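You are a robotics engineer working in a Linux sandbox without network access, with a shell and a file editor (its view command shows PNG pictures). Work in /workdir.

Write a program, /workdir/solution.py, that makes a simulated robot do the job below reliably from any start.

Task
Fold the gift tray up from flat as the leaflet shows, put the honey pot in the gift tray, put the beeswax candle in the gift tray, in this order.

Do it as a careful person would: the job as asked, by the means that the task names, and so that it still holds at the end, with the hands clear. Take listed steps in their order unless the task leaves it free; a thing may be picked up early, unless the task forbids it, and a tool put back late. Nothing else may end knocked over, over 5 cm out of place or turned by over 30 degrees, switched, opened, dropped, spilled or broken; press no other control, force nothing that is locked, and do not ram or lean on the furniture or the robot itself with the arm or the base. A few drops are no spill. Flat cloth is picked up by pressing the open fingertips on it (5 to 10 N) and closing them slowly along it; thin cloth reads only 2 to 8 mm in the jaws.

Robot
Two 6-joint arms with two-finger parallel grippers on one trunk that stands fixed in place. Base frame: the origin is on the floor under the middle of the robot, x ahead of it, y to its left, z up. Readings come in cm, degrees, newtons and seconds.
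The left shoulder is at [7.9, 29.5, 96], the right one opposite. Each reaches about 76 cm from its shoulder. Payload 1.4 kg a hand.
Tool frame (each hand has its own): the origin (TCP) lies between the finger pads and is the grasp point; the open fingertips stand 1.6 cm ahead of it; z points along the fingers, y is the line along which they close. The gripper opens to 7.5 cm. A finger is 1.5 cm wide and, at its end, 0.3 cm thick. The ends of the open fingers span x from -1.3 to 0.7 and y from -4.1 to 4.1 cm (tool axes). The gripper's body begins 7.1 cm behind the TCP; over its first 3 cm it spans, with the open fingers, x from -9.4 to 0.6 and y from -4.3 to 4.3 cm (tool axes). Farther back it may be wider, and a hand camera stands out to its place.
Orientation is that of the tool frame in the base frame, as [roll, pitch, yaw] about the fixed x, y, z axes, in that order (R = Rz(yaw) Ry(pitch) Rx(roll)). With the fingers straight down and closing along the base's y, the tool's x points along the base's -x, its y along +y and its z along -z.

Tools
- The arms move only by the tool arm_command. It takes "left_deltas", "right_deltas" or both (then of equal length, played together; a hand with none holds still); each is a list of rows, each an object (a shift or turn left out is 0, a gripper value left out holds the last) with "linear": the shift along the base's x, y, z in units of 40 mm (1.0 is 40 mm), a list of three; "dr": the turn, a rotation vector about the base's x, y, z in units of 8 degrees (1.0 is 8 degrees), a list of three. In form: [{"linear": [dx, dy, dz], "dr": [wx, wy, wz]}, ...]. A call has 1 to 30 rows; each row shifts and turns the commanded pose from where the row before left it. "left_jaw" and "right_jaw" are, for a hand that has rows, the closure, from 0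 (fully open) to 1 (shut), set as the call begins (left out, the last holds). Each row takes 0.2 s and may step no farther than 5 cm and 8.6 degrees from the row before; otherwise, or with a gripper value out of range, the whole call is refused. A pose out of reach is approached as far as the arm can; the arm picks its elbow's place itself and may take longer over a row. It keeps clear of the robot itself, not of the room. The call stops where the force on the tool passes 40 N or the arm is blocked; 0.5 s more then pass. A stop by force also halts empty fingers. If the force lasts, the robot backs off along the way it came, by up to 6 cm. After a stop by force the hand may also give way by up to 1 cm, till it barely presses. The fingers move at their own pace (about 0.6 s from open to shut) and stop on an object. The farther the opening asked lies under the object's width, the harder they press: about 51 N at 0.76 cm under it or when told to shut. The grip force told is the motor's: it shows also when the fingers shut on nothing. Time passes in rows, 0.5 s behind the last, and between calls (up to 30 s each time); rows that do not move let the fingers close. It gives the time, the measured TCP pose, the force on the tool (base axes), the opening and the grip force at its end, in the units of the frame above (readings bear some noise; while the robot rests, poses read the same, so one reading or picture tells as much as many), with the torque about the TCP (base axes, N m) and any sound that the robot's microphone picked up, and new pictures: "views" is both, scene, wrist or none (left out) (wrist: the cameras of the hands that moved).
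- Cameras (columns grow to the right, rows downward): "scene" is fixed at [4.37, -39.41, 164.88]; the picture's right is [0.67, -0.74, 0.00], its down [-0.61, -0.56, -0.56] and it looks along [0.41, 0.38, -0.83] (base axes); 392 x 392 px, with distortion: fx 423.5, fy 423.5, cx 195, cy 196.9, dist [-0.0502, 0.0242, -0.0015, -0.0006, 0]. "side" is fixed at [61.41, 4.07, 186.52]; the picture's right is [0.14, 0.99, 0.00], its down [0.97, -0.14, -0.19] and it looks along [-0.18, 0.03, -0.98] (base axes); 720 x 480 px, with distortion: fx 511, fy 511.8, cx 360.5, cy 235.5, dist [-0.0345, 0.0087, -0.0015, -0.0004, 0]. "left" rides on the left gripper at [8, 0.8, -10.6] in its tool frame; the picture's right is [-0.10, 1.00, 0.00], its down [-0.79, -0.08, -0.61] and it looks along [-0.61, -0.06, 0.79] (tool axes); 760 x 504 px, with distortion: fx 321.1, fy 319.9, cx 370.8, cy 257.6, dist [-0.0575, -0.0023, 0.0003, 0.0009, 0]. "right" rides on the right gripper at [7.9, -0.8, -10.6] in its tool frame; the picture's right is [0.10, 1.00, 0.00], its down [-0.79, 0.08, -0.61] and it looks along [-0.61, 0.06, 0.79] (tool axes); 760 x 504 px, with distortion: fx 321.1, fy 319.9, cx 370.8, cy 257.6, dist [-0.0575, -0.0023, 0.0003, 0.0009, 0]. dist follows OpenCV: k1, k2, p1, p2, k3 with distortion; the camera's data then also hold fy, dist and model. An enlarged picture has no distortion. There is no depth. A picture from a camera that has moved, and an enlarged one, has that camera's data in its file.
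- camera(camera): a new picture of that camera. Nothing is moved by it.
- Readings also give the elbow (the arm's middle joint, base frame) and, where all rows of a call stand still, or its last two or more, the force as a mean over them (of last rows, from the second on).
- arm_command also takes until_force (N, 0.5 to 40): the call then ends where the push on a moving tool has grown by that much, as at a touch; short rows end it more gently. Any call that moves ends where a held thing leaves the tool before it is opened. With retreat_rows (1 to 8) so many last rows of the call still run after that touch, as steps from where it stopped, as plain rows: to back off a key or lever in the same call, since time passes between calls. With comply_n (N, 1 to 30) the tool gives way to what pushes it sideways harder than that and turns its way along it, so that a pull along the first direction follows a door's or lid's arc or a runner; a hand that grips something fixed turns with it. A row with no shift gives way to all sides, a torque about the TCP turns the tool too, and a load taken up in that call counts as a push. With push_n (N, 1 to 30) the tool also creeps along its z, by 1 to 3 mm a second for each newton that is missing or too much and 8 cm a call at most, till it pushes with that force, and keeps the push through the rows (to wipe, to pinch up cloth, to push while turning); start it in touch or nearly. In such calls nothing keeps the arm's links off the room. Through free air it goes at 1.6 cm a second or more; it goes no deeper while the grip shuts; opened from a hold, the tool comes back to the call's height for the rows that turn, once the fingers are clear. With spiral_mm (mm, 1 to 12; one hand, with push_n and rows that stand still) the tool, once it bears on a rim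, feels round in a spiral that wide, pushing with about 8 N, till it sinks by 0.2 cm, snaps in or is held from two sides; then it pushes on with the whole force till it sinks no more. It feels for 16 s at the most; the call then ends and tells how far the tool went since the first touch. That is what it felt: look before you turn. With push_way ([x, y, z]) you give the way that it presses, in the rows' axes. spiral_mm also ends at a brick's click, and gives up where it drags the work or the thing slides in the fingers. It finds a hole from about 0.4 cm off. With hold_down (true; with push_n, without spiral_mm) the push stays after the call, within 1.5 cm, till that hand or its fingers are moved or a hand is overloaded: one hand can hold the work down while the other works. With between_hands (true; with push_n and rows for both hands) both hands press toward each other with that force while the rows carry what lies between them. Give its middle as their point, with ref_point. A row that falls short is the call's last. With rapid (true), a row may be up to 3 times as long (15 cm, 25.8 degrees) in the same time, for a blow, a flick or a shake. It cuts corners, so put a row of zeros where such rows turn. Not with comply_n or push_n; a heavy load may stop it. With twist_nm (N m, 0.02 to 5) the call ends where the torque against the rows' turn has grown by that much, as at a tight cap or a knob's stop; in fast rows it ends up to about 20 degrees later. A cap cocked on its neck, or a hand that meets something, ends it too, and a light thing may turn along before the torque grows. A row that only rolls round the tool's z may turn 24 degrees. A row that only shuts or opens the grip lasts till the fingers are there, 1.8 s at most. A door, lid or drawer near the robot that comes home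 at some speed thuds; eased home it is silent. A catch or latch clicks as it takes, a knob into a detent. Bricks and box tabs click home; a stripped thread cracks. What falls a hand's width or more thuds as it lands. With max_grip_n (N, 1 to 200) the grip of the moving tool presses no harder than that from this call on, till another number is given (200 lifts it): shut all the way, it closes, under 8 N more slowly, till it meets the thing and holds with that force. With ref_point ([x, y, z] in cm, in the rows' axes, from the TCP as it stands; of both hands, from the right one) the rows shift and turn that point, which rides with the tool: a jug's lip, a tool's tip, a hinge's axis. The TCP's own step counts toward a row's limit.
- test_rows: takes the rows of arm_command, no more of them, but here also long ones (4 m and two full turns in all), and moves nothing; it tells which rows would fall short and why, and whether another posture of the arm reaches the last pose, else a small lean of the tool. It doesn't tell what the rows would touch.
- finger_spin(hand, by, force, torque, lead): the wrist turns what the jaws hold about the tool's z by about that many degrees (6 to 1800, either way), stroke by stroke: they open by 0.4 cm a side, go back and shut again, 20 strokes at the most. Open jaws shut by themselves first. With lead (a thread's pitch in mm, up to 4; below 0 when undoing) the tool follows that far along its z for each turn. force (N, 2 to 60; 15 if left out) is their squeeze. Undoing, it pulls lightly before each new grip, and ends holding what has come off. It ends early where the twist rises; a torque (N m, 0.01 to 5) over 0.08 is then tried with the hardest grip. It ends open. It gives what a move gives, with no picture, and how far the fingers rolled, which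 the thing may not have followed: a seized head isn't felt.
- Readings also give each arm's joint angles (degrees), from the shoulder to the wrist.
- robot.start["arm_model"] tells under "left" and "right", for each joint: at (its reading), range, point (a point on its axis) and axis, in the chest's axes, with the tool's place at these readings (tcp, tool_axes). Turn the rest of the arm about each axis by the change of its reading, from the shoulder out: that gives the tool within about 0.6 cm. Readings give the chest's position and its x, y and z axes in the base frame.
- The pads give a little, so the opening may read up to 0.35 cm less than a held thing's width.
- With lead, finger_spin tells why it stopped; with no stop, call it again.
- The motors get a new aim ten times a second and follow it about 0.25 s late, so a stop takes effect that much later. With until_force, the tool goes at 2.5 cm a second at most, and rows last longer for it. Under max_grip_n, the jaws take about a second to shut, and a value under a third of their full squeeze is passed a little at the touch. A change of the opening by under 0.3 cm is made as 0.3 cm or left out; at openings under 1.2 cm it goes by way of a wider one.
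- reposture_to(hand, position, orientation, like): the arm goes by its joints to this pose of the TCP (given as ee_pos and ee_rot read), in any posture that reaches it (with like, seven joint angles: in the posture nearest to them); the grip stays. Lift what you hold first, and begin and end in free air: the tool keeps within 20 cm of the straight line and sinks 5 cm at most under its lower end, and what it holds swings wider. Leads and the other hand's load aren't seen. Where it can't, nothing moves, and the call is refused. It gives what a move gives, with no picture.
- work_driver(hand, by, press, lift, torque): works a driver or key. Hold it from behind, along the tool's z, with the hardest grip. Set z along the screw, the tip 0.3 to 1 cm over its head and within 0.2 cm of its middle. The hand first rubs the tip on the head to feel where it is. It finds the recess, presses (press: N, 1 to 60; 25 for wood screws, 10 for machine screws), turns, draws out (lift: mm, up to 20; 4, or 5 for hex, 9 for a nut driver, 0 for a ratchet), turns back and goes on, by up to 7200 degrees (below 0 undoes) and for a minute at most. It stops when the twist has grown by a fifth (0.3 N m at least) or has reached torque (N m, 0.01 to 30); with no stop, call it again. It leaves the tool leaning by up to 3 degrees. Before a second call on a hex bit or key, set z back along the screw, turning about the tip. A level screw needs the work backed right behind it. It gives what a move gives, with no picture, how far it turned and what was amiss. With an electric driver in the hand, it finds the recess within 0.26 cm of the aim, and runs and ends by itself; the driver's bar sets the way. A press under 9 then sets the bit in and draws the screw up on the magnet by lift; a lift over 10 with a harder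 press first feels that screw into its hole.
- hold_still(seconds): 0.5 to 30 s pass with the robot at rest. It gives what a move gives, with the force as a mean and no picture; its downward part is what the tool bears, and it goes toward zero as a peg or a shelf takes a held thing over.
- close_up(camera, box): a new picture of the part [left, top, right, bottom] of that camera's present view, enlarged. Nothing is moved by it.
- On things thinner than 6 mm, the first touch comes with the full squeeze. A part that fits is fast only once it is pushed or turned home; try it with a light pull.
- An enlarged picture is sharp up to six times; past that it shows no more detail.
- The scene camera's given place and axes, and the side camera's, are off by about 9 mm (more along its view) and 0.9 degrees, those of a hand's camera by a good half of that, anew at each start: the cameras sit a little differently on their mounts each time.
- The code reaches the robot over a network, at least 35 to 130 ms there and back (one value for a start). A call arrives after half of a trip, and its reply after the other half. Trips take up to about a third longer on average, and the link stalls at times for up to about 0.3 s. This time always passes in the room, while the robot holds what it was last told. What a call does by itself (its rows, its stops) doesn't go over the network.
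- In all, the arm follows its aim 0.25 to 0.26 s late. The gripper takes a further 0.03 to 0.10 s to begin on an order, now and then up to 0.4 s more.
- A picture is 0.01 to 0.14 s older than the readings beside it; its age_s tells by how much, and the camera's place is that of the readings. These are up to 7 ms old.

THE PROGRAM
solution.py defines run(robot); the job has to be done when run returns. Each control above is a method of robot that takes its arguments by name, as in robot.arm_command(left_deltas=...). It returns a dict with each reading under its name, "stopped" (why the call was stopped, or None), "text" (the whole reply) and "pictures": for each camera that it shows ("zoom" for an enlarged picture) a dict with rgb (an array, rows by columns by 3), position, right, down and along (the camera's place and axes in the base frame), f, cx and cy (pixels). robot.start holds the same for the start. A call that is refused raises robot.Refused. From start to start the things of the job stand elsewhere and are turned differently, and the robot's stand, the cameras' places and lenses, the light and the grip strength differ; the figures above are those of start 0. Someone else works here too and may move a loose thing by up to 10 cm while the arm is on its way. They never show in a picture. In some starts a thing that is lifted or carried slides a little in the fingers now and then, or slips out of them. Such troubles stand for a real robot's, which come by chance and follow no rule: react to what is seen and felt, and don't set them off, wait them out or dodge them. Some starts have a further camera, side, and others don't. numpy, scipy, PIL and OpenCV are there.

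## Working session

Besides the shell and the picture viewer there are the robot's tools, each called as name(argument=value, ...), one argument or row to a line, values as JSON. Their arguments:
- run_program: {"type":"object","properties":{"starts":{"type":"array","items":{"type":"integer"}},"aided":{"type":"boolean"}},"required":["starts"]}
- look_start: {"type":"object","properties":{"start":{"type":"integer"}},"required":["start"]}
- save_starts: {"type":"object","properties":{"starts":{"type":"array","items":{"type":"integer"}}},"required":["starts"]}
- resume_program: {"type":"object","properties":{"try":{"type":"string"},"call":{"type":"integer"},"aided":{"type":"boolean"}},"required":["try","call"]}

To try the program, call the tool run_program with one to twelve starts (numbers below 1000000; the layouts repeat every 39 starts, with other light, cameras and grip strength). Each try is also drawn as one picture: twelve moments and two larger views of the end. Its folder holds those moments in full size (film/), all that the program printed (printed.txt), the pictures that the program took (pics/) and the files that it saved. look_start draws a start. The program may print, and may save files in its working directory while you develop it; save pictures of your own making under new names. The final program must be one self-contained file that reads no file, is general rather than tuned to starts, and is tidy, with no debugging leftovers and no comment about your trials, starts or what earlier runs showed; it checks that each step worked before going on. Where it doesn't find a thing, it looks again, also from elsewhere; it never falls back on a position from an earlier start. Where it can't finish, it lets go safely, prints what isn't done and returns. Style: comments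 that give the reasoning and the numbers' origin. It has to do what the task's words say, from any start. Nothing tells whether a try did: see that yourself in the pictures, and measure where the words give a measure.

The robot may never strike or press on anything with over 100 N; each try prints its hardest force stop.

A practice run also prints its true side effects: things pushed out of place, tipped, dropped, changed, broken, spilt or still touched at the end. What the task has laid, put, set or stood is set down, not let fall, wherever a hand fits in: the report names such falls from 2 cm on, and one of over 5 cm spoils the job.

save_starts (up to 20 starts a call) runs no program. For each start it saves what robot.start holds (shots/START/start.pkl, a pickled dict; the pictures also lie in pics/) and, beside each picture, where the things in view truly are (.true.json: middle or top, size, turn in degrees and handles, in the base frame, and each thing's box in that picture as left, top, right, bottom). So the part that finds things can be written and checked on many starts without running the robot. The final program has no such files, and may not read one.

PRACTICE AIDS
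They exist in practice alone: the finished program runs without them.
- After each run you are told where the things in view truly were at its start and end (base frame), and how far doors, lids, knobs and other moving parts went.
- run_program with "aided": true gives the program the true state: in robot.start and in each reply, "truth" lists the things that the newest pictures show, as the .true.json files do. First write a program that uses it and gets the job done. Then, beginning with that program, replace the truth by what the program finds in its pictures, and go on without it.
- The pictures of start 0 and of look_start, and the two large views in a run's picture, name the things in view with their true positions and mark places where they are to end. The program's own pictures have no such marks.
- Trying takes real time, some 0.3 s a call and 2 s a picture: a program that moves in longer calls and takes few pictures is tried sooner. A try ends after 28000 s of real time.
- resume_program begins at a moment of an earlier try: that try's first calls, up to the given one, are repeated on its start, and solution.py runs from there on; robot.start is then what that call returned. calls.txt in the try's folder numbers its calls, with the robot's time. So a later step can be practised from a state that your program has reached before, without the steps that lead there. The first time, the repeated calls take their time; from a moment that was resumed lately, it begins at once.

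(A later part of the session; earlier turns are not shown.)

```bash
cd /workdir && cat src/c_arm.py src/d_see.py
```

```text
# ---------------------------------------------------------------- the arms

DOWN = np.diag([-1.0, 1.0, -1.0])
TIP = np.array([0.0, 0.0, 1.7])
# Link lengths and ranges are those of the robot's arm_model, whose third joint never moves.
SHOULDER, WRIST = np.array([6.0, 30.0, 96.0]), np.array([4.4, 0.0, 16.63])
UPPER_ARM, FOREARM, FOREARM_BEND, HAND_LINK = 26.4, 25.224, 13.76, 7.4
RANGES = np.array([[-148, 173], [-88, 118], [FOREARM_BEND, 175], [-88, 88], [2, 178], [-118, 118]])
# Each joint is a spring (N m per degree) behind dry friction, which leaves it this many degrees short.
STIFFNESS = np.radians([80, 80, 80, 10, 10, 10])
LAG = np.array([0.3, 1.1, 0.85, 0.8, 0.75, 0.65])


class Pose:
    """The point between the fingertips, the tool's axes, and the force to press with there."""

    def __init__(self, point, axes, force=np.zeros(3)):
        self.point, self.axes, self.force = np.array(point, float), axes, np.array(force, float)

    def moved(self, shift):
        return Pose(self.point + shift, self.axes)

    def turned(self, vector, about):
        rotation = turn(vector)
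        return Pose(about + rotation @ (self.point - about), rotation @ self.axes)

    def back(self, distance):
        return self.moved(-distance * self.axes[:, 2])

    def pressing(self, force):
        return Pose(self.point, self.axes, force)

    def towards(self, other, part):
        return Pose(self.point + part * (other.point - self.point),
                    turn(part * turn_vector(other.axes @ self.axes.T)) @ self.axes,
                    self.force + part * (other.force - self.force))


def pointing(camera, tilt=0.0, way=0.0):
    """Tool axes with the camera at one azimuth and the fingers tilted from straight down toward another."""
    return turn(tilt * unit(way - 90)) @ turn((camera - 180) * UP) @ DOWN


def touching(point, axes, gap=0.0, normal=UP):
    """The pose in which the fingertips (1.5 by 0.3 cm each) touch a face at a point with their nearest corner."""
    return Pose(point + axes[:, :2] @ (np.clip(normal @ axes[:, :2] / 0.1, -1, 1) * [0.75, gap / 2 + 0.3]), axes)


def on_panel(u, v, heading, flip):
    """A grip on a panel, in the flat blank's axes: where the fingertips are and which way they point."""
    return Pose([u, v, 0], np.c_[flip * unit(heading + 90), flip * UP, unit(heading)])


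def forward(side, joints):
    """TCP and tool axes for six joint angles."""
    swing, pitch = turn(-side * joints[0] * UP), sum(joints[1:4]) - 180
    links = np.array([joints[1], joints[1] + joints[2] - FOREARM_BEND, pitch + 180])
    reach = np.array([UPPER_ARM, FOREARM, HAND_LINK])
    axes = swing @ turn(pitch * LEFT) @ turn(side * (joints[4] - 90) * FORWARD) @ turn(side * joints[5] * UP) @ DOWN
    wrist = SHOULDER * [1, side, 1] + swing @ [2 + reach @ sin(links), 0, reach @ cos(links)]
    return wrist + axes @ WRIST, axes


def inverse(side, tcp, axes):
    """Joint angles for tool poses (any number at once), and how many cm the arm is short of full stretch."""
    wrist = tcp - axes @ WRIST - SHOULDER * [1, side, 1]
    swing = angle_of(wrist[..., 0], wrist[..., 1])
    rows = np.moveaxis(axes @ DOWN, (-2, -1), (0, 1))
    outward, across = cos(swing) * rows[0] + sin(swing) * rows[1], cos(swing) * rows[1] - sin(swing) * rows[0]
    pitch = angle_of(rows[2, 2], outward[2])
    r = length(wrist[..., :2]) - 2 + HAND_LINK * sin(pitch)
    z = wrist[..., 2] + HAND_LINK * cos(pitch)
    span = np.hypot(r, z)
    elbow = np.degrees(np.arccos(np.clip((span ** 2 - UPPER_ARM ** 2 - FOREARM ** 2) / (2 * UPPER_ARM * FOREARM), -1, 1)))
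    lift = angle_of(z, r) - angle_of(UPPER_ARM + FOREARM * cos(elbow), FOREARM * sin(elbow))
    elbow = elbow + FOREARM_BEND
    joints = np.stack([-side * swing, lift, elbow, pitch + 180 - lift - elbow,
                       90 - side * np.degrees(np.arcsin(np.clip(across[2], -1, 1))),
                       side * angle_of(across[1], across[0])], -1)
    return joints, UPPER_ARM + FOREARM - span


class Arm:
    """One arm: its calibration, what it was last told, and the commands that bring it to a pose."""

    def __init__(self, name, side, reply):
        self.name, self.side = name, side
        # Camera shift (3) and turn (3) on the hand, joint offsets (6), shift of the whole arm (3).
        self.error = np.zeros(15)
        self.read(reply)
        self.adopt(self.measured)
        picture = reply["pictures"][name]
        tcp, axes = forward(side, self.measured)
        self.mount = (picture["position"] - tcp) @ axes, np.array([picture[k] for k in ("right", "down", "along")]) @ axes

    def read(self, reply):
        axes = Rotation.from_euler("xyz", reply[self.name + "_ee_rot"], degrees=True).as_matrix()
        self.measured = inverse(self.side, np.array(reply[self.name + "_ee_pos"], float), axes)[0]
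        self.gap = reply[self.name + "_finger_gap"]

    def adopt(self, joints):
        """Takes these joint angles as what the robot now holds as its command."""
        self.planned, self.sent = joints.copy(), forward(self.side, joints)
        self.way, self.force = np.zeros(6), np.zeros(3)

    def true_pose(self, joints, error=None):
        error = self.error if error is None else error
        tcp, axes = forward(self.side, joints + error[6:12])
        return Pose(tcp + error[12:] + axes @ TIP, axes)

    @property
    def pose(self):
        return self.true_pose(self.measured)

    @property
    def aim(self):
        return self.true_pose(self.planned).pressing(self.force)

    def solve(self, points, axes):
        """The joint readings for fingertip poses, and how many degrees they keep from their limits."""
        joints, slack = inverse(self.side, points - axes @ TIP - self.error[12:], axes)
        joints = joints - self.error[6:12]
        # Near full stretch the elbow's angle says little, so each cm of reach left counts as 5 degrees.
        return joints, np.minimum(np.minimum(joints - RANGES[:, 0], RANGES[:, 1] - joints).min(-1), 5 * slack)

    def joints_in(self, view):
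        """The joint readings at which a picture of this hand's camera was taken."""
        axes = view.axes.T @ self.mount[1]
        return inverse(self.side, view.position - axes @ self.mount[0], axes)[0]

    def place_camera(self, view, hand, error):
        view.position = hand.point + hand.axes @ (self.mount[0] + error[:3] - TIP)
        view.axes = self.mount[1] @ (hand.axes @ turn(error[3:6])).T

    def levers(self, joints):
        """How far the fingertips go for each joint's turn, in m per radian."""
        here = self.true_pose(joints).point
        return np.array([self.true_pose(joints + step).point - here for step in 0.01 * np.eye(6)]) / np.radians(1)

    def digs_in(self, pose, way):
        """By how many N a finger on the table presses harder for each N that holds it back along a way."""
        levers = self.levers(self.solve(pose.point, pose.axes)[0])
        give = levers.T @ (levers / STIFFNESS[:, None])
        return give[2] @ way / give[2, 2]

    def command(self, pose):
        """The TCP pose to ask for: ahead by each joint's lag, and by the spring travel that gives the force."""
        joints, spare = self.solve(pose.point, pose.axes)
        if spare < 0:
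            raise Failed(f"the {self.name} hand cannot reach")
        self.way = np.clip(self.way + (joints - self.planned) / 0.1, -1, 1)
        self.planned, self.force = joints, pose.force
        springs = self.levers(joints) @ pose.force / STIFFNESS if pose.force.any() else 0
        return forward(self.side, joints + LAG * self.way + springs)


def row(start, end, part=1.0):
    """One row of arm_command: that part of the way between two TCP poses, in its units of 4 cm and 8 degrees."""
    return {"linear": (part * (end[0] - start[0]) / 4).tolist(),
            "dr": (part * turn_vector(end[1] @ start[1].T) / 8).tolist()}


# ---------------------------------------------------------------- seeing

class View:
    """One picture with its camera; the camera's pose may be corrected by a fit."""

    def __init__(self, picture):
        self.rgb = np.asarray(picture["rgb"])
        self.position = np.array(picture["position"], float)
        self.axes = np.array([picture["right"], picture["down"], picture["along"]], float)
        self.focal = np.array([picture["f"], picture.get("fy", picture["f"])], float)
        self.centre = np.array([picture["cx"], picture["cy"]], float)
        self.dist = picture.get("dist", [0.0] * 5)
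        red, green, blue = cv2.split(cv2.GaussianBlur(self.rgb.astype(np.float32), (0, 0), 0.7))
        # Green against blue is 0.6 to 0.9 on the yellow card, lit or shaded, and under 0.35 on wood.
        self.yellow = (green - blue) / (green + blue + 16)
        dark = (np.maximum(red, green) < 62) & (self.yellow < 0.42)
        # Broad dark areas are the robot's hands; the card's dark cut edges are too thin to count.
        self.hidden = cv2.dilate(cv2.morphologyEx(dark.astype(np.uint8), cv2.MORPH_OPEN, np.ones((9, 9))),
                                 np.ones((7, 7))).astype(np.float32)
        # +1 where the picture is yellow, -1 where it is not, 0 where a hand is in the way.
        self.vote = np.clip((self.yellow - 0.4) / 0.1, -1, 1) * (1 - self.hidden)

    def project(self, points):
        local = (np.asarray(points, float) - self.position) @ self.axes.T
        depth = np.maximum(local[..., 2], 1e-3)
        x, y = local[..., 0] / depth, local[..., 1] / depth
        k1, k2, p1, p2, k3 = self.dist
        r = np.minimum(x * x + y * y, 3.0)
        gain = 1 + k1 * r + k2 * r * r + k3 * r ** 3
        bent = np.stack([x * gain + 2 * p1 * x * y + p2 * (r + 2 * x * x),
                         y * gain + p1 * (r + 2 * y * y) + 2 * p2 * x * y], -1)
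        return np.clip(bent * self.focal + self.centre, -1e4, 1e4)

    def ground(self, pixel, height):
        """Where the ray through a pixel meets a level plane."""
        lens = np.array([[self.focal[0], 0, self.centre[0]], [0, self.focal[1], self.centre[1]], [0, 0, 1]])
        ray = np.r_[cv2.undistortPoints(np.array([[pixel]], float), lens, np.array(self.dist))[0, 0], 1] @ self.axes
        return self.position + ray * (height - self.position[2]) / min(ray[2], -1e-3)

    def sample(self, image, pixels, outside=0.0):
        pixels = pixels.astype(np.float32)
        return cv2.remap(image, pixels[..., 0], pixels[..., 1], cv2.INTER_LINEAR,
                         borderMode=cv2.BORDER_CONSTANT, borderValue=outside)


def edge_points(tray, sides=0):
    """Points along the cut edges (sides of 1 or -1 put them on a face), their way out of the card, its normal."""
    rotations, shifts = (part[EDGE_PANEL] for part in tray.frames())
    points = np.einsum("nij,nj->ni", rotations, EDGE_PLACE + np.multiply.outer(sides, UP) * CARD / 2) + shifts
    return points, np.einsum("nij,nj->ni", rotations, EDGE_OUT), rotations[:, :, 2]


def covered(tray, eye, points, own=None):
    """Whether a panel (other than each point's own) lies between the eye and the points."""
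    hit = np.zeros(len(points), bool)
    for k, (rotation, shift, panel) in enumerate(zip(*tray.frames(), PANELS.values())):
        a, b = (eye - shift) @ rotation, (points - shift) @ rotation
        t = a[2] / np.where(abs(a[2] - b[:, 2]) < 1e-9, 1e-9, a[2] - b[:, 2])
        cross = a[:2] + t[:, None] * (b[:, :2] - a[:2])
        outline = np.array(panel[3])
        edge = np.roll(outline, -1, 0) - outline
        offset = cross[:, None] - outline
        area = edge[:, 0] * offset[..., 1] - edge[:, 1] * offset[..., 0]
        inside = (area >= 0).all(1) | (area <= 0).all(1)
        hit |= inside & (t > 0) & (t < 1) & (True if own is None else own != k)
    return hit


def backed(tray, eye, points, own=None):
    """Whether the eye sees card in the direction of the points, however far behind them."""
    return covered(tray, eye, eye + 3 * (points - eye), own)


def match_edges(view, tray, reach):
    """Looks across each visible model edge, up to reach pixels, for where the yellow ends.

    Returns which points were looked at, which were found, where, the direction looked along, and on which face.
    """
    eye = view.position
    middles, outward, facing = edge_points(tray)
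    to_eye = (eye - middles) / length(eye - middles)[:, None]
    cut_shows = (outward * to_eye).sum(1) > 0.3
    sides = np.sign((facing * to_eye).sum(1))
    pixels = view.project(middles)
    along = view.project(middles + 0.05 * np.cross(facing, outward)) - pixels
    normal = along[:, ::-1] * [1, -1] / (length(along)[:, None] + 1e-9)
    wide, thick = ((normal * (view.project(middles + 0.05 * way) - pixels)).sum(1) / 0.05 for way in (outward, facing))
    # A face seen nearly edge-on (under 2.5 px per cm) shows too little yellow, but its brown cut
    # face ends the yellow of the card behind it. So does that of any edge with card behind.
    thin = abs(wide) < 2.5
    near, far = (backed(tray, eye, middles + 0.6 * way * sides[:, None] * facing, EDGE_PANEL) for way in SIGNS)
    sides = np.where(thin & ~near, -sides, sides)
    normal *= np.where(thin, -sides * np.sign(thick), np.sign(wide))[:, None]
    points = edge_points(tray, sides)[0]
    pixels = view.project(points)
    usable = np.where(thin, cut_shows & (near | far) & (abs(thick) > 5),
                      cut_shows | (EDGE_PANEL == 0) | ~backed(tray, eye, points + 0.3 * outward, EDGE_PANEL))
    usable &= ~covered(tray, eye, points - 0.15 * outward, EDGE_PANEL)
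    usable &= view.sample(view.hidden, pixels[None], 1.0)[0] < 0.5
    steps = np.arange(-reach - 3, reach + 4)
    line = pixels[:, None] + steps[None, :, None] * normal[:, None]
    profile = view.sample(view.yellow, line)
    inner = (profile[:, :-6] + profile[:, 1:-5] + profile[:, 2:-4]) / 3
    drop = inner - (profile[:, 4:-2] + profile[:, 5:-1]) / 2
    drop[(inner < 0.45) | (view.sample(view.hidden, line, 1.0)[:, 3:-3] > 0.5)] = 0
    weight = np.minimum(drop, 0.35) * np.exp(-0.5 * (steps[3:-3] / reach) ** 2) + 0.1 * drop
    peak = (drop >= np.roll(drop, 1, 1)) & (drop >= np.roll(drop, -1, 1))
    peak[:, [0, -1]] = False
    best = np.argmax(weight * peak, 1)
    rows = np.arange(len(best))
    found = usable & peak[rows, best] & (drop[rows, best] > 0.17)
    before, here, after = (drop[rows, np.clip(best + k, 0, 2 * reach)] for k in (-1, 0, 1))
    fine = np.clip(0.5 * (before - after) / np.minimum(before - 2 * here + after, -1e-6), -0.5, 0.5)
    return usable, found, pixels + (best - reach + fine)[:, None] * normal, normal, sides


def search(views, tray, span, step, yaw_span, yaw_step):
    """The tray shifted and turned on a grid to where its outline best parts yellow from the rest."""
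    probes = []
    for view in views:
        points, outward, _ = (part[EDGE_PANEL > 0][::3] for part in edge_points(tray))
        outside = points + max(0.6, step / 2) * outward
        outside = outside[~backed(tray, view.position, outside)]
        inside = points - max(0.6, step / 2) * outward
        probes.append((np.r_[inside, outside] - tray.middle, np.r_[np.ones(len(inside)), -np.ones(len(outside))]))
    steps = step * np.arange(-round(span / step), round(span / step) + 1)
    shifts = np.array([[x, y, 0] for x in steps for y in steps])
    yaws = yaw_step * np.arange(-round(yaw_span / yaw_step), round(yaw_span / yaw_step) + 1)
    score = np.array([sum(view.sample(view.vote, view.project((tray.middle + shifts)[:, None]
                                                               + points @ turn(yaw * UP).T)) @ signs
                          for view, (points, signs) in zip(views, probes)) for yaw in yaws])
    # Among equal scores the nearest place wins.
    score = score - 0.3 * length(shifts) / step - 0.3 * abs(yaws)[:, None] / yaw_step
    yaw, shift = np.unravel_index(score.argmax(), score.shape)
    return tray.copy().move(yaws[yaw] * UP, tray.middle, shifts[shift])


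def edge_contrast(view, tray, wall, u, v):
    """By what part the yellow fades across 10 cm of a lying wall's edge, for a camera just above it."""
    edge = np.array([tray.face(wall, np.clip(u, -5, 5) + d, v)[0] + CARD * UP for d in np.arange(-5, 5.1, 0.5)])
    offsets = np.multiply.outer([0.1, 0.2, 0.3], UP)[:, None]
    # The shadow under the edge has the card's hue, but not its strength.
    strength = view.rgb[..., 1].astype(np.float32) - view.rgb[..., 2]
    over, under = (view.sample(strength, view.project(edge + way * offsets)).mean() for way in SIGNS)
    return (over - under) / (over + 30)


def find_fingertips(views, guesses):
    """The two open fingertips: the top of what stays dark in all of one hand's pictures, near each guess."""
    bright = cv2.GaussianBlur(np.max([view.rgb.max(2) for view in views], 0).astype(np.float32), (0, 0), 0.6)
    tips = []
    for left, top in guesses.astype(int) - 45:
        patch = cv2.resize(bright[top:top + 130, left:left + 90], None, fx=3, fy=3)
        dark = cv2.morphologyEx((patch < np.percentile(patch, [8, 70]).mean()).astype(np.uint8),
                                cv2.MORPH_OPEN, np.ones((7, 7)))
        labels = ndimage.label(dark)[0]
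        rows, columns = np.nonzero(labels == np.bincount(labels[-1], minlength=2)[1:].argmax() + 1)
        if len(rows) == 0 or rows.min() == 0:
            return None
        tips.append([left + (columns[rows < rows.min() + 6].mean() - 1) / 3, top + (rows.min() - 1) / 3])
    return np.array(tips)


def find_table_edge(views, tray):
    """x of the table's front edge: the longest straight step from dark to pale wood on this side of the tray."""
    xs, ys = np.arange(5, tray.middle[0] - 2, 0.1), np.arange(-30, 30, 0.5)
    best = (0.0, None)
    for slope in np.arange(-0.06, 0.061, 0.01):
        grid = np.stack(np.broadcast_arrays(xs[:, None] + slope * ys, ys, TABLE), -1)
        support = np.zeros(len(xs) - 6)
        for view in views:
            pixels = view.project(grid)
            blue = view.sample(view.rgb[..., 2].astype(np.float32), pixels, np.nan)
            yellow = view.sample(view.yellow, pixels) > 0.55
            wood = np.percentile(view.rgb[..., 2], 80)
            step = np.clip((blue[6:] - blue[:-6]) / wood, 0, 0.6) * (blue[6:] > 0.5 * wood)
            support += np.nansum(step * ~yellow[:-6], 1)
        support = ndimage.gaussian_filter1d(support, 2.0)
        best = max(best, (support.max(), xs[3 + support.argmax()]), key=lambda pair: pair[0])
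    # A full step of 0.6 along 12 cm is the least that counts.
    return best[1] if best[0] > 0.6 * 24 else None


# Radius against height of the two things, as measured in pictures. Where the pot turns its pale
# label to the camera, only the part above the label is coloured, so that is a second outline.
SHAPES = {"honey pot": np.array([[[2.55, 0.1], [2.6, 4.9], [2.55, 6.5]], [[2.6, 4.0], [2.6, 4.9], [2.55, 6.5]]]),
          "beeswax candle": np.array([[[2.2, 0.1], [2.3, 1.0], [2.15, 2.0], [1.8, 3.0], [1.25, 4.0], [0.5, 4.7]]])}


def against_table(view, tray):
    """What sets a thing off from the table, namely its deep colour, and where the tray does not spoil that."""
    red, _, blue = cv2.split(view.rgb.astype(np.float32))
    usable = 1 - view.hidden
    for corners in tray.outlines():
        if ((corners - view.position) @ view.axes[2]).min() > 1:
            hull = cv2.convexHull(view.project(corners).astype(np.int32))
            cv2.polylines(cv2.fillConvexPoly(usable, hull, 0), [hull], True, 0, 9)
    return np.clip(((red - blue) / (red + blue + 16) - 0.3) / 0.3, 0, 1), usable


def against_tray(view, tray):
    """In the tray a thing stands out only by being lighter than the shaded card, as seen through the opening."""
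    opening = view.project([tray.at(7.5 * e, 5 * s, END_HEIGHT) for e, s in ((1, 1), (1, -1), (-1, -1), (-1, 1))])
    usable = cv2.fillConvexPoly(np.zeros_like(view.hidden), opening.astype(np.int32), 1) * (1 - view.hidden)
    return np.log(cv2.GaussianBlur(view.rgb[..., 0].astype(np.float32), (0, 0), 0.7) + 16), usable


def outline_score(view, shapes, feet, offset, image, usable):
    """For each foot point, how much higher an image is just inside the thing's outline than outside."""
    ray = feet + 3 * UP - view.position
    level = np.cross(ray, UP)
    rising = np.cross(level, ray)
    around = np.arange(0, 360, 12)[:, None, None]
    normal = cos(around) * level / length(level)[:, None] + sin(around) * rising / length(rising)[:, None]
    flat = length(normal[..., :2])[..., None] + 1e-6
    scores = []
    for shape in shapes:
        radius, height = shape[(flat * shape[:, 0] + normal[..., 2:] * shape[:, 1]).argmax(-1)].transpose(2, 0, 1)
        rim = feet + radius[..., None] * normal * [1, 1, 0] / flat + height[..., None] * UP
        inside, outside = view.project(rim - offset * normal), view.project(rim + offset * normal)
        seen = view.sample(usable, inside) * view.sample(usable, outside)
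        scores.append((seen * (view.sample(image, inside) - view.sample(image, outside))).mean(0))
    return np.mean(scores, 0)


def orangeness(view, foot):
    """How far the reddest part of what stands there leans to red: honey is above 0.2, wax and card below."""
    points = foot + np.mgrid[-1.5:1.6:0.5, -1.5:1.6:0.5, 0.5:4.6:0.5].reshape(3, -1).T
    red, green, blue = view.sample(view.rgb.astype(np.float32), view.project(points)[None])[0].T
    deep = (red - blue) / (red + blue + 16) > 0.5
    return np.percentile(((red - green) / (red + green + 1))[deep], 85) if deep.sum() > 60 else np.nan


def find_thing(name, views, tray, low, high, alone=False):
    """The foot of a thing that stands between two corners on the table, or None.

    Unless it is known to be alone there, its colour has to tell it from the other thing.
    """
    shape = SHAPES[name]
    feet = np.mgrid[low[0]:high[0], low[1]:high[1], TABLE:TABLE + 1].reshape(3, -1).T
    images = {view: against_table(view, tray) for view in views}
    scores = np.array([outline_score(view, shape, feet, 0.8, *images[view]) for view in views])
    # The leaflet's yellow drawings stand off the table, so no two views agree on a place for them.
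    total = scores.sum(0)
    for _ in range(6):
        best = total.argmax()
        if scores[:, best].max() > 0.35:
            clear = [view for view, score in zip(views, scores[:, best]) if score > 0.6 * scores[:, best].max()]
            # From straight above the pot shows only its lid, so one picture of the honey is enough.
            hues = [hue for hue in (orangeness(view, feet[best]) for view in clear) if not np.isnan(hue)]
            if alone or hues and (max(hues) > 0.2) == (name == "honey pot"):
                near = feet[best] + np.mgrid[-1.5:1.55:0.1, -1.5:1.55:0.1, 0:1].reshape(3, -1).T
                return near[sum(outline_score(view, shape, near, 0.25, *images[view]) for view in clear).argmax()]
        total[length(feet - feet[best]) < 6] = -1
    return None


def find_in_tray(name, views, tray, near):
    """The foot of a thing that stands in the tray within 3 cm of a point, or None."""
    feet = np.array([tray.at(u, v, CARD) for u, v in np.mgrid[-5.5:5.6:0.3, -2.7:2.8:0.3].reshape(2, -1).T])
    scores = sum(outline_score(view, SHAPES[name], feet, 0.35, *against_tray(view, tray)) for view in views)
    scores = scores * (length((feet - near)[:, :2]) < 3) / len(views)
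    # The empty tray's own shading scores up to 0.1, a thing 0.15 and more.
    return feet[scores.argmax()] if scores.max() > 0.125 else None


class Tracker:
    """A Kalman filter over both arms' calibration and the tray, fed with the card's edges in hand pictures.

    The hands truly lie some degrees and millimetres from their readings. Constant joint offsets,
    a shift of the arm and the camera's seat explain that to about 1 mm and 0.4 degrees.
    """

    ARM_SPREAD = np.r_[[0.5] * 3, [0.4] * 3, [1.0, 1.0, 1.0, 1.5, 1.5, 2.0], [0.7] * 3]
    # The corner of each open finger that its camera sees as the tip, in tool axes from the TCP.
    FINGERTIPS = np.array([[0.72, -3.92, 1.55], [0.72, 3.92, 1.55]])

    def __init__(self, arms):
        self.arms = arms
        self.tray = Tray(np.r_[42.0, 0.0, TABLE, np.zeros(3 + len(HINGES))])
        self.spread = np.diag(np.r_[self.ARM_SPREAD, self.ARM_SPREAD, np.full(len(self.tray.state), 0.2)] ** 2)
        self.doubt(10, 30)

    def reset(self, index, spread):
        self.spread[index, :] = self.spread[:, index] = 0
        self.spread[index, index] = spread ** 2

    def doubt(self, shift, yaw, lean=0.0, folds=None):
        """Says how far off the tray's state may be now that it was handled; without lean it lies on the table."""
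        for k, spread in enumerate([shift, shift, shift if lean else 0.03, lean + 0.15, lean + 0.15, yaw]):
            self.reset(30 + k, spread)
        for hinge, spread in (folds or {}).items():
            self.reset(36 + HINGES.index(hinge), spread)

    def part(self, arm):
        return slice(0, 15) if arm is self.arms[0] else slice(15, 30)

    @property
    def state(self):
        return np.r_[self.arms[0].error, self.arms[1].error, self.tray.state]

    def store(self, state, spread):
        for arm in self.arms:
            arm.error = state[self.part(arm)].copy()
        self.tray.state[:] = state[30:48]
        self.spread = spread[:48, :48].copy()

    def seat_camera(self, arm, views):
        """Finds how the camera sits on its hand from where it sees the open fingertips."""
        view, state = views[0], self.state

        def tips(x):
            arm.place_camera(view, Pose(TIP, np.eye(3)), x[self.part(arm)])
            return view.project(self.FINGERTIPS).ravel()

        joints, guess = arm.joints_in(view), tips(state)
        slope = np.array([tips(state + step) - guess for step in 0.01 * np.eye(48)]).T / 0.01
        arm.place_camera(view, arm.true_pose(joints, np.zeros(15)), np.zeros(15))
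        seen = find_fingertips(views, guess.reshape(2, 2))
        if seen is None:
            return False
        miss = seen.ravel() - guess
        weight = np.linalg.inv(slope @ self.spread @ slope.T + 1.5 ** 2 * np.eye(4))
        if miss @ weight @ miss > 25:
            return False
        gain = self.spread @ slope.T @ weight
        self.store(state + gain @ miss, self.spread - gain @ slope @ self.spread)
        return True

    def fit(self, arm, view, joints, span=1.5, yaw_span=6.0, loaded=False):
        """Corrects the state from one picture and the camera's pose in it. Returns how well it fits; 0 if not."""
        # The last six numbers are this one picture's unexplained hand pose, which grows under load.
        wobble = np.repeat([0.4, 1.2] if loaded else [0.12, 0.4], 3)
        prior = np.r_[self.state, np.zeros(6)]
        spread = np.diag(np.r_[np.zeros(48), wobble ** 2])
        spread[:48, :48] = self.spread
        precision = np.linalg.inv(spread)

        def model(x):
            hand = arm.true_pose(joints, x[self.part(arm)])
            arm.place_camera(view, hand.turned(x[51:], hand.point).moved(x[48:51]), x[self.part(arm)])
            return Tray(x[30:48])

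        def misses(x):
            points = edge_points(model(x), sides)[0][found]
            return np.einsum("ni,ni->n", view.project(points) - pixels[found], normals[found])

        state = prior.copy()
        tray = model(state)
        if span > 3:
            tray = search([view], tray, span, 1.5, yaw_span, 5.0)
        state[30:48] = search([view], tray, min(span, 2.0), 0.5, min(yaw_span, 6.0), 2.0).state
        free = np.r_[np.arange(48)[self.part(arm)], 30:54]
        for reach in (16, 16, 10, 6, 4):
            usable, found, pixels, normals, sides = match_edges(view, model(state), reach)
            if found.sum() < 25:
                break
            miss, slope = misses(state), np.zeros((found.sum(), len(state)))
            slope[:, free] = np.array([misses(state + step) - miss for step in 0.01 * np.eye(54)[free]]).T / 0.01
            start, left = state, miss
            for _ in range(4):
                weighted = slope.T / (reach / 3) ** 2 / (1 + (4 * left / reach) ** 2)
                spread = np.linalg.inv(precision + weighted @ slope)
                state = prior + spread @ weighted @ (slope @ (start - prior) - miss)
                left = miss + slope @ (state - start)
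        usable, found, *_ = match_edges(view, model(state), 3)
        self.quality = usable.sum(), found.sum(), (state - prior) @ precision @ (state - prior)
        if found.sum() < max(25, 0.55 * usable.sum()) or self.quality[2] > 70:
            model(prior)
            return 0
        self.store(state, spread)
        return found.sum() - usable.sum() / 2
```

```bash
cd /workdir && cat src/e_move.py
```

```text
# ---------------------------------------------------------------- moving

OPEN = 7.5
# Balls round the hand (x, y, z from the TCP, radius): body, finger rail, wrist, camera and its stalk.
HAND = np.array([[-4.4, 0, -11.6, 4.8], [-4.4, 3.2, -9.2, 2.6], [-4.4, -3.2, -9.2, 2.6], [-4.4, 0, -17.5, 4.3],
                 [-7.6, 0, -8.9, 2.0], [8.4, 0, -11.8, 2.0], [3.5, 0, -13.0, 1.5]])
FINGER = np.array([[-0.2, 0.3, 0.5, 1.0], [-1.5, 0.5, -2.4, 1.7], [-3.0, 0.7, -5.4, 2.3]])
# The robot's guard keeps the hand off its own beam, which acts like a box up to this x and z.
BEAM = np.array([16.0, 86.0])
# Hands pass over the table at this height, above the pot and the upright end flaps (11.5 cm).
CRUISE = TABLE + 14


def balls(poses, gap):
    """Centres (pose, ball, 3) and radii of the balls round the hand; the fingers' come last."""
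    fingers = FINGER + [0, gap / 2, 0, 0]
    local = np.r_[HAND, fingers, fingers * [1, -1, 1, 1]]
    points, axes = np.array([p.point for p in poses]), np.array([p.axes for p in poses])
    return points[:, None] + (local[:, :3] - TIP) @ axes.transpose(0, 2, 1), local[:, 3]


def finger_room(pose, gap, points):
    """The least distance of points from the fingers: wedges that widen by 30 degrees along -x and 13 along y."""
    x, y, z = ((points - pose.point) @ pose.axes).T
    out = abs(y) - gap / 2
    return np.max([x - 0.7, (-0.75 - x) * cos(30) + z * sin(30), out - 0.3 + z * sin(13), -out, z, -z - 9], 0).min()


def apart(poses, gap, others, other_gap):
    """The least distance between two hands that go through these poses together."""
    (a, radii), (b, other_radii) = balls(poses, gap), balls(others, other_gap)
    return (length(a[:, :, None] - b[:, None]) - radii[:, None] - other_radii).min()


class Mover:
    """The robot's calls, with the arms' friction, calibration and surroundings taken into account."""

    def __init__(self, robot):
        self.robot = robot
        self.arms = [Arm("left", 1, robot.start), Arm("right", -1, robot.start)]
        self.tracker = Tracker(self.arms)
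        self.tray = self.tracker.tray
        self.edge = None
        # The things' feet in the base frame, and in the tray's axes for those that stand in it.
        self.things, self.placed = {}, {}
        self.heard = ""
        # After a step has gone wrong, its postures' scores are shaken by up to this factor, so that another is tried.
        self.variety, self.dice = 1.0, np.random.default_rng(0)

    def arm(self, side):
        return self.arms[0 if side > 0 else 1]

    def other(self, arm):
        return self.arm(-arm.side)

    def call(self, control, **arguments):
        try:
            reply = getattr(self.robot, control)(**arguments)
        except self.robot.Refused as refusal:
            raise Failed(f"a move was refused ({refusal})")
        for arm in self.arms:
            if f"{arm.name}_ee_pos" in reply:
                arm.read(reply)
        self.heard += str(reply.get("heard", ""))
        return reply

    def wait(self, seconds):
        self.call("hold_still", seconds=seconds)

    def synchronise(self, arm):
        """Makes the robot's command for this hand a known one; the hand must be in free air."""
        tcp, axes = forward(arm.side, arm.measured)
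        joints = arm.measured.copy()
        self.call("reposture_to", hand=arm.name, position=tcp.tolist(),
                  orientation=Rotation.from_matrix(axes).as_euler("xyz", degrees=True).tolist())
        arm.adopt(joints)

    def move(self, paths, pace=1.0, gaps=None, rest=0, **options):
        """Takes hands through equally long lists of poses in step, at pace cm a row, and sets their openings."""
        gaps = gaps or {}
        starts = {arm: arm.aim for arm in paths}
        steps = []
        for ends in zip(*paths.values()):
            legs = list(zip(starts.values(), ends))
            count = int(np.ceil(max(max(length(b.point - a.point) / pace, (length(b.force) - length(a.force)) / 0.9,
                                        length(turn_vector(b.axes @ a.axes.T)) / min(7.5, 7 * pace), 0.1)
                                    for a, b in legs)))
            steps += [[a.towards(b, (k + 1) / count) for a, b in legs] for k in range(count)]
            starts = dict(zip(paths, ends))
        for k, arm in enumerate(paths):
            if steps and self.spare(arm, [step[k] for step in steps]) < 0:
                raise Failed(f"the {arm.name} hand cannot reach")
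        rows = {arm: [] for arm in [*paths, *gaps]}
        for step in steps:
            commands = {arm: arm.command(pose) for arm, pose in zip(paths, step)}
            # A row may be 5 cm and 8.6 degrees long at most.
            count = int(max(max(length(end[0] - arm.sent[0]) / 4.8, length(turn_vector(end[1] @ arm.sent[1].T)) / 8.4)
                            for arm, end in commands.items())) + 1
            for arm in rows:
                rows[arm] += [row(arm.sent, commands[arm], 1 / count) if arm in paths else {}] * count
                arm.sent = commands.get(arm, arm.sent)
        total = max(len(next(iter(rows.values()))) + rest, 1)
        size = int(np.ceil(total / np.ceil(total / 30)))
        for first in range(0, total, size):
            arguments = {f"{arm.name}_deltas": (rows[arm] + [{}] * total)[first:min(first + size, total)] for arm in rows}
            arguments.update({f"{arm.name}_jaw": 1 - gap / OPEN for arm, gap in gaps.items()})
            reply = self.call("arm_command", **arguments, **options)
            # Fingers that only open are sometimes told as out of reach, when the hand merely sags by 3 degrees.
            trouble = reply["stopped"] or next((key for key in reply if "out of reach" in key and paths), None)
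            if trouble:
                # A stop makes the measured poses the command, for both arms.
                for arm in self.arms if reply["stopped"] else paths:
                    arm.adopt(arm.measured)
                raise (Slipped if "left the tool" in trouble else Failed)(f"a move ended early ({trouble})")

    def go(self, arm, *poses, gap=None, **options):
        self.move({arm: list(poses)}, gaps=None if gap is None else {arm: gap}, **options)

    def grip(self, arm, gap, force=200):
        """Opens or shuts the fingers, and gives them the time for it; a force of 200 means no limit."""
        self.move({}, gaps={arm: gap}, rest=4, max_grip_n=force)

    def press(self, touches, force):
        """Sets fingertips down and presses; at 11 cm/s the first touch alone would pass the 40 N stop."""
        self.move({arm: [touch.moved(0.8 * UP)] for arm, touch in touches.items()}, pace=1.5, rest=1)
        if any(length(arm.pose.point - arm.aim.point) > 1.5 for arm in touches):
            raise Failed("a finger came down on something")
        # What an arm has sagged aside is made up, and the force only grows once the finger is down.
        touches = {arm: touch.moved((arm.aim.point - arm.pose.point) * [1, 1, 0]) for arm, touch in touches.items()}
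        self.move({arm: [touch, touch.pressing(-force * UP)] for arm, touch in touches.items()}, pace=0.2, rest=1)

    def nudge(self, arm, pose, **options):
        """A move with card loose between the fingers, which the robot may take for a held thing that gets lost."""
        other, aim = self.other(arm), self.other(arm).aim
        try:
            self.go(arm, pose, **options)
        except Slipped:
            self.go(other, aim)
            self.go(arm, pose, **options)

    def insist(self, arm, poses, limit=7.0, **options):
        """Goes from pose to pose against the card, pressing with whatever it takes to keep up, up to a limit."""
        for pose in poses:
            # In its softest direction an arm gives 1 cm to 1.3 N.
            force = arm.force + 1.3 * (arm.aim.point - arm.pose.point)
            self.nudge(arm, pose.pressing(force * limit / max(length(force), limit)), rest=1, **options)

    def above(self, arm, pose, height):
        """The pose raised to a height, and eased toward a comfortable one as far as the joints need it."""
        raised = pose.moved(max(height - pose.point[2], 0) * UP)
        outward = (pose.point - SHOULDER * [1, arm.side, 1])[:2]
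        away = angle_of(*outward)
        camera = away + 180 + np.clip(wrap(angle_of(*pose.axes[:2, 0]) - away - 180), -100, 100)
        easy = Pose(raised.point - max(length(outward) - 50, 0) * unit(away), pointing(camera, 20, away))
        eased = [raised.towards(easy, part) for part in np.linspace(0, 1, 9)]
        return max(eased, key=lambda candidate: min(self.spare(arm, [candidate]), 4))

    def route(self, arm, goal, height=CRUISE):
        """Poses that lead up to a height, across by the joints, and down to a goal."""
        ends = [self.above(arm, pose, height) for pose in (arm.aim, goal)]
        first, last = (arm.solve(pose.point, pose.axes)[0] for pose in ends)
        across = []
        for part in np.linspace(0, 1, int(abs(last - first).max() / 20) + 2)[1:-1]:
            pose = arm.true_pose(first + part * (last - first))
            pose.point[2] = ends[0].point[2] * (1 - part) + ends[1].point[2] * part
            across.append(self.above(arm, pose, height))
        return [ends[0]] + across + [ends[1], goal]

    def routes(self, goals, height=CRUISE):
        routes = {arm: self.route(arm, goal, height) for arm, goal in goals.items()}
        count = max(map(len, routes.values()))
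        return {arm: r[:-2] + r[-2:-1] * (count - len(r) + 1) + r[-1:] for arm, r in routes.items()}

    def travel(self, goals, height=CRUISE, gaps=None):
        """Brings free hands to their goals at the same time."""
        self.move(self.routes(goals, height), pace=3.5, gaps=gaps, rest=1)

    def spare(self, arm, poses):
        return arm.solve(np.array([p.point for p in poses]), np.array([p.axes for p in poses]))[1].min()

    def room(self, arm, poses, gap=0.0, tray=None, ignore=None):
        """The least clearance (cm) of a hand in these poses; 4 degrees to a joint's limit count as 1 cm."""
        centres, radii = balls(poses, gap)
        body, body_radii = centres[:, :len(HAND)], radii[:len(HAND)]
        rooms = [self.spare(arm, poses) / 4, (body[..., 2] - body_radii).min() - TABLE + 1,
                 (length(np.maximum(body[..., ::2] - BEAM, 0)) - body_radii).min() + 1]
        for name, foot in self.things.items():
            if name != ignore:
                beyond = np.stack([length((centres - foot)[..., :2]) - 2.6, (centres - foot)[..., 2] - 6.5], -1)
                rooms.append((length(np.maximum(beyond, 0)) - radii).min())
        if self.edge is not None:
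            # The leaflet's stand is at the back of the table; the hands keep to the front 40 cm.
            rooms.append(self.edge + 42 - (centres[..., 0] + radii).max())
        if tray:
            rim = tray.rim(ignore)
            rooms.append((length(body[:, :, None] - rim[::3]) - body_radii[:, None]).min() + 1)
            rooms.append(0.5 + 2 * min(finger_room(pose, gap, rim) for pose in poses))
        self.rooms = rooms
        return min(rooms)

    def berth(self, *trays):
        """How far the tray in these states stays from the pot and the candle."""
        rim = np.concatenate([tray.rim() for tray in trays])
        return min(length((rim - foot)[:, :2]).min() - 2.6 for foot in self.things.values())

    def ease(self, arm, poses, *arguments, **options):
        """A posture's score: its room, up to 3 cm, less a little for a twisted wrist."""
        twist = abs(arm.solve(poses[0].point, poses[0].axes)[0][5])
        return min(self.room(arm, poses, *arguments, **options), 3) * (1 - twist / 800)

    def objection(self, paths, margin=0.0):
        """What the robot's own guards have against taking hands through these poses in step, if anything.

        Over the table the poses are tried nearer to the robot by a margin, which leaves room to correct them.
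        """
        rows = {}
        for arm, poses in paths.items():
            poses = [Pose(p.point - margin * FORWARD, p.axes, p.force) if margin and p.point[0] > self.edge else p
                     for p in poses]
            if self.spare(arm, poses) < 0.5:
                return f"{arm.name} hand cannot reach"
            ends = [arm.sent, *map(copy.copy(arm).command, poses)]
            rows[f"{arm.name}_deltas"] = [row(a, b) for a, b in zip(ends, ends[1:])]
        text = self.call("test_rows", **rows)["text"]
        return text if "short" in text else ""

    def choose(self, options, what):
        """The best of (score, {arm: poses}, ...) that the robot allows, together with the way there."""
        # One that is allowed only without a margin counts for less than half.
        options = sorted(((worth * score * self.dice.uniform(1, self.variety), margin, *rest)
                          for score, *rest in options if score > 0 for worth, margin in ((1, 0.6), (0.4, 0))),
                         key=lambda option: -option[0])
        barred, asked = set(), 0
        for _, margin, paths, *more in options:
            marks = {arm: (margin, np.array([[p.point, *p.axes] for p in poses]).tobytes()) for arm, poses in paths.items()}
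            if asked < 120 and barred.isdisjoint(marks.values()):
                asked += 1
                routes = self.routes({arm: poses[0] for arm, poses in paths.items()})
                objection = self.objection({arm: routes[arm][:-1] + poses for arm, poses in paths.items()}, margin)
                if not objection:
                    return paths, *more
                # Unless the hands are in each other's way, a posture that fails will fail with any partner.
                barred.update(marks[arm] for arm in paths if f"{arm.name} hand" in objection and "other arm" not in objection)
        raise Failed(f"no posture was found to {what}")

    def picture(self, arm):
        view = View(self.robot.camera(camera=arm.name)["pictures"][arm.name])
        joints = arm.joints_in(view)
        arm.place_camera(view, arm.true_pose(joints), arm.error)
        return view, joints

    def notice(self, views, reach=13):
        """Looks for the things round where they last stood. Returns the names of those seen."""
        seen = []
        for name, foot in self.things.items():
            # From lower than 37 degrees a picture says little about the distance.
            steep = [view for view in views if (view.position - foot)[2] > 0.6 * length(view.position - foot)]
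            if name in self.placed:
                self.things[name] = self.tray.at(*self.placed[name])
            elif steep:
                alone = sum(length(other - foot) < 2 * reach for other in self.things.values()) == 1
                low, high = np.clip([foot[:2] - reach, foot[:2] + reach], [self.edge, -99], [self.edge + 42, 99])
                found = find_thing(name, steep, self.tray, low, high, alone)
                if found is None and (found := find_in_tray(name, steep, self.tray, foot)) is not None:
                    self.placed[name] = self.tray.local(found)
                if found is not None:
                    self.things[name] = found
                    seen.append(name)
        return seen

    def look(self, *arms, span=1.5, loaded=False, guesses=()):
        """Fits the tray in new pictures of these hands, searching wider if it is not where it was expected.

        Guesses are states that it may now be in; the first one is what was intended.
        """
        tracker, pictures = self.tracker, [(arm, *self.picture(arm)) for arm in arms]
        for reach, yaw_reach in (span, 4 * span), (12, 30):
            before, results = (tracker.state, tracker.spread), []
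            for number, guess in enumerate(guesses or [self.tray]):
                tracker.store(*before)
                self.tray.state[:] = guess.state
                scores = [tracker.fit(*picture, reach, yaw_reach, loaded) for picture in pictures]
                if any(scores):
                    scores = [score or tracker.fit(*picture, 0.5, 2, loaded) for score, picture in zip(scores, pictures)]
                    # Card in front of card shows few edges, so what was intended has a head start of 10 points.
                    results.append((sum(scores) + 10 * (number == 0), tracker.state, tracker.spread))
            if results:
                tracker.store(*max(results, key=lambda result: result[0])[1:])
                return [view for _, view, _ in pictures]
            tracker.store(*before)
            tracker.doubt(6, 20, 6.0 * (abs(self.tray.state[3:5]).max() > 2), {h: 8.0 for h in HINGES if self.tray[h] > 5})
        raise Failed("the tray was not seen")
```

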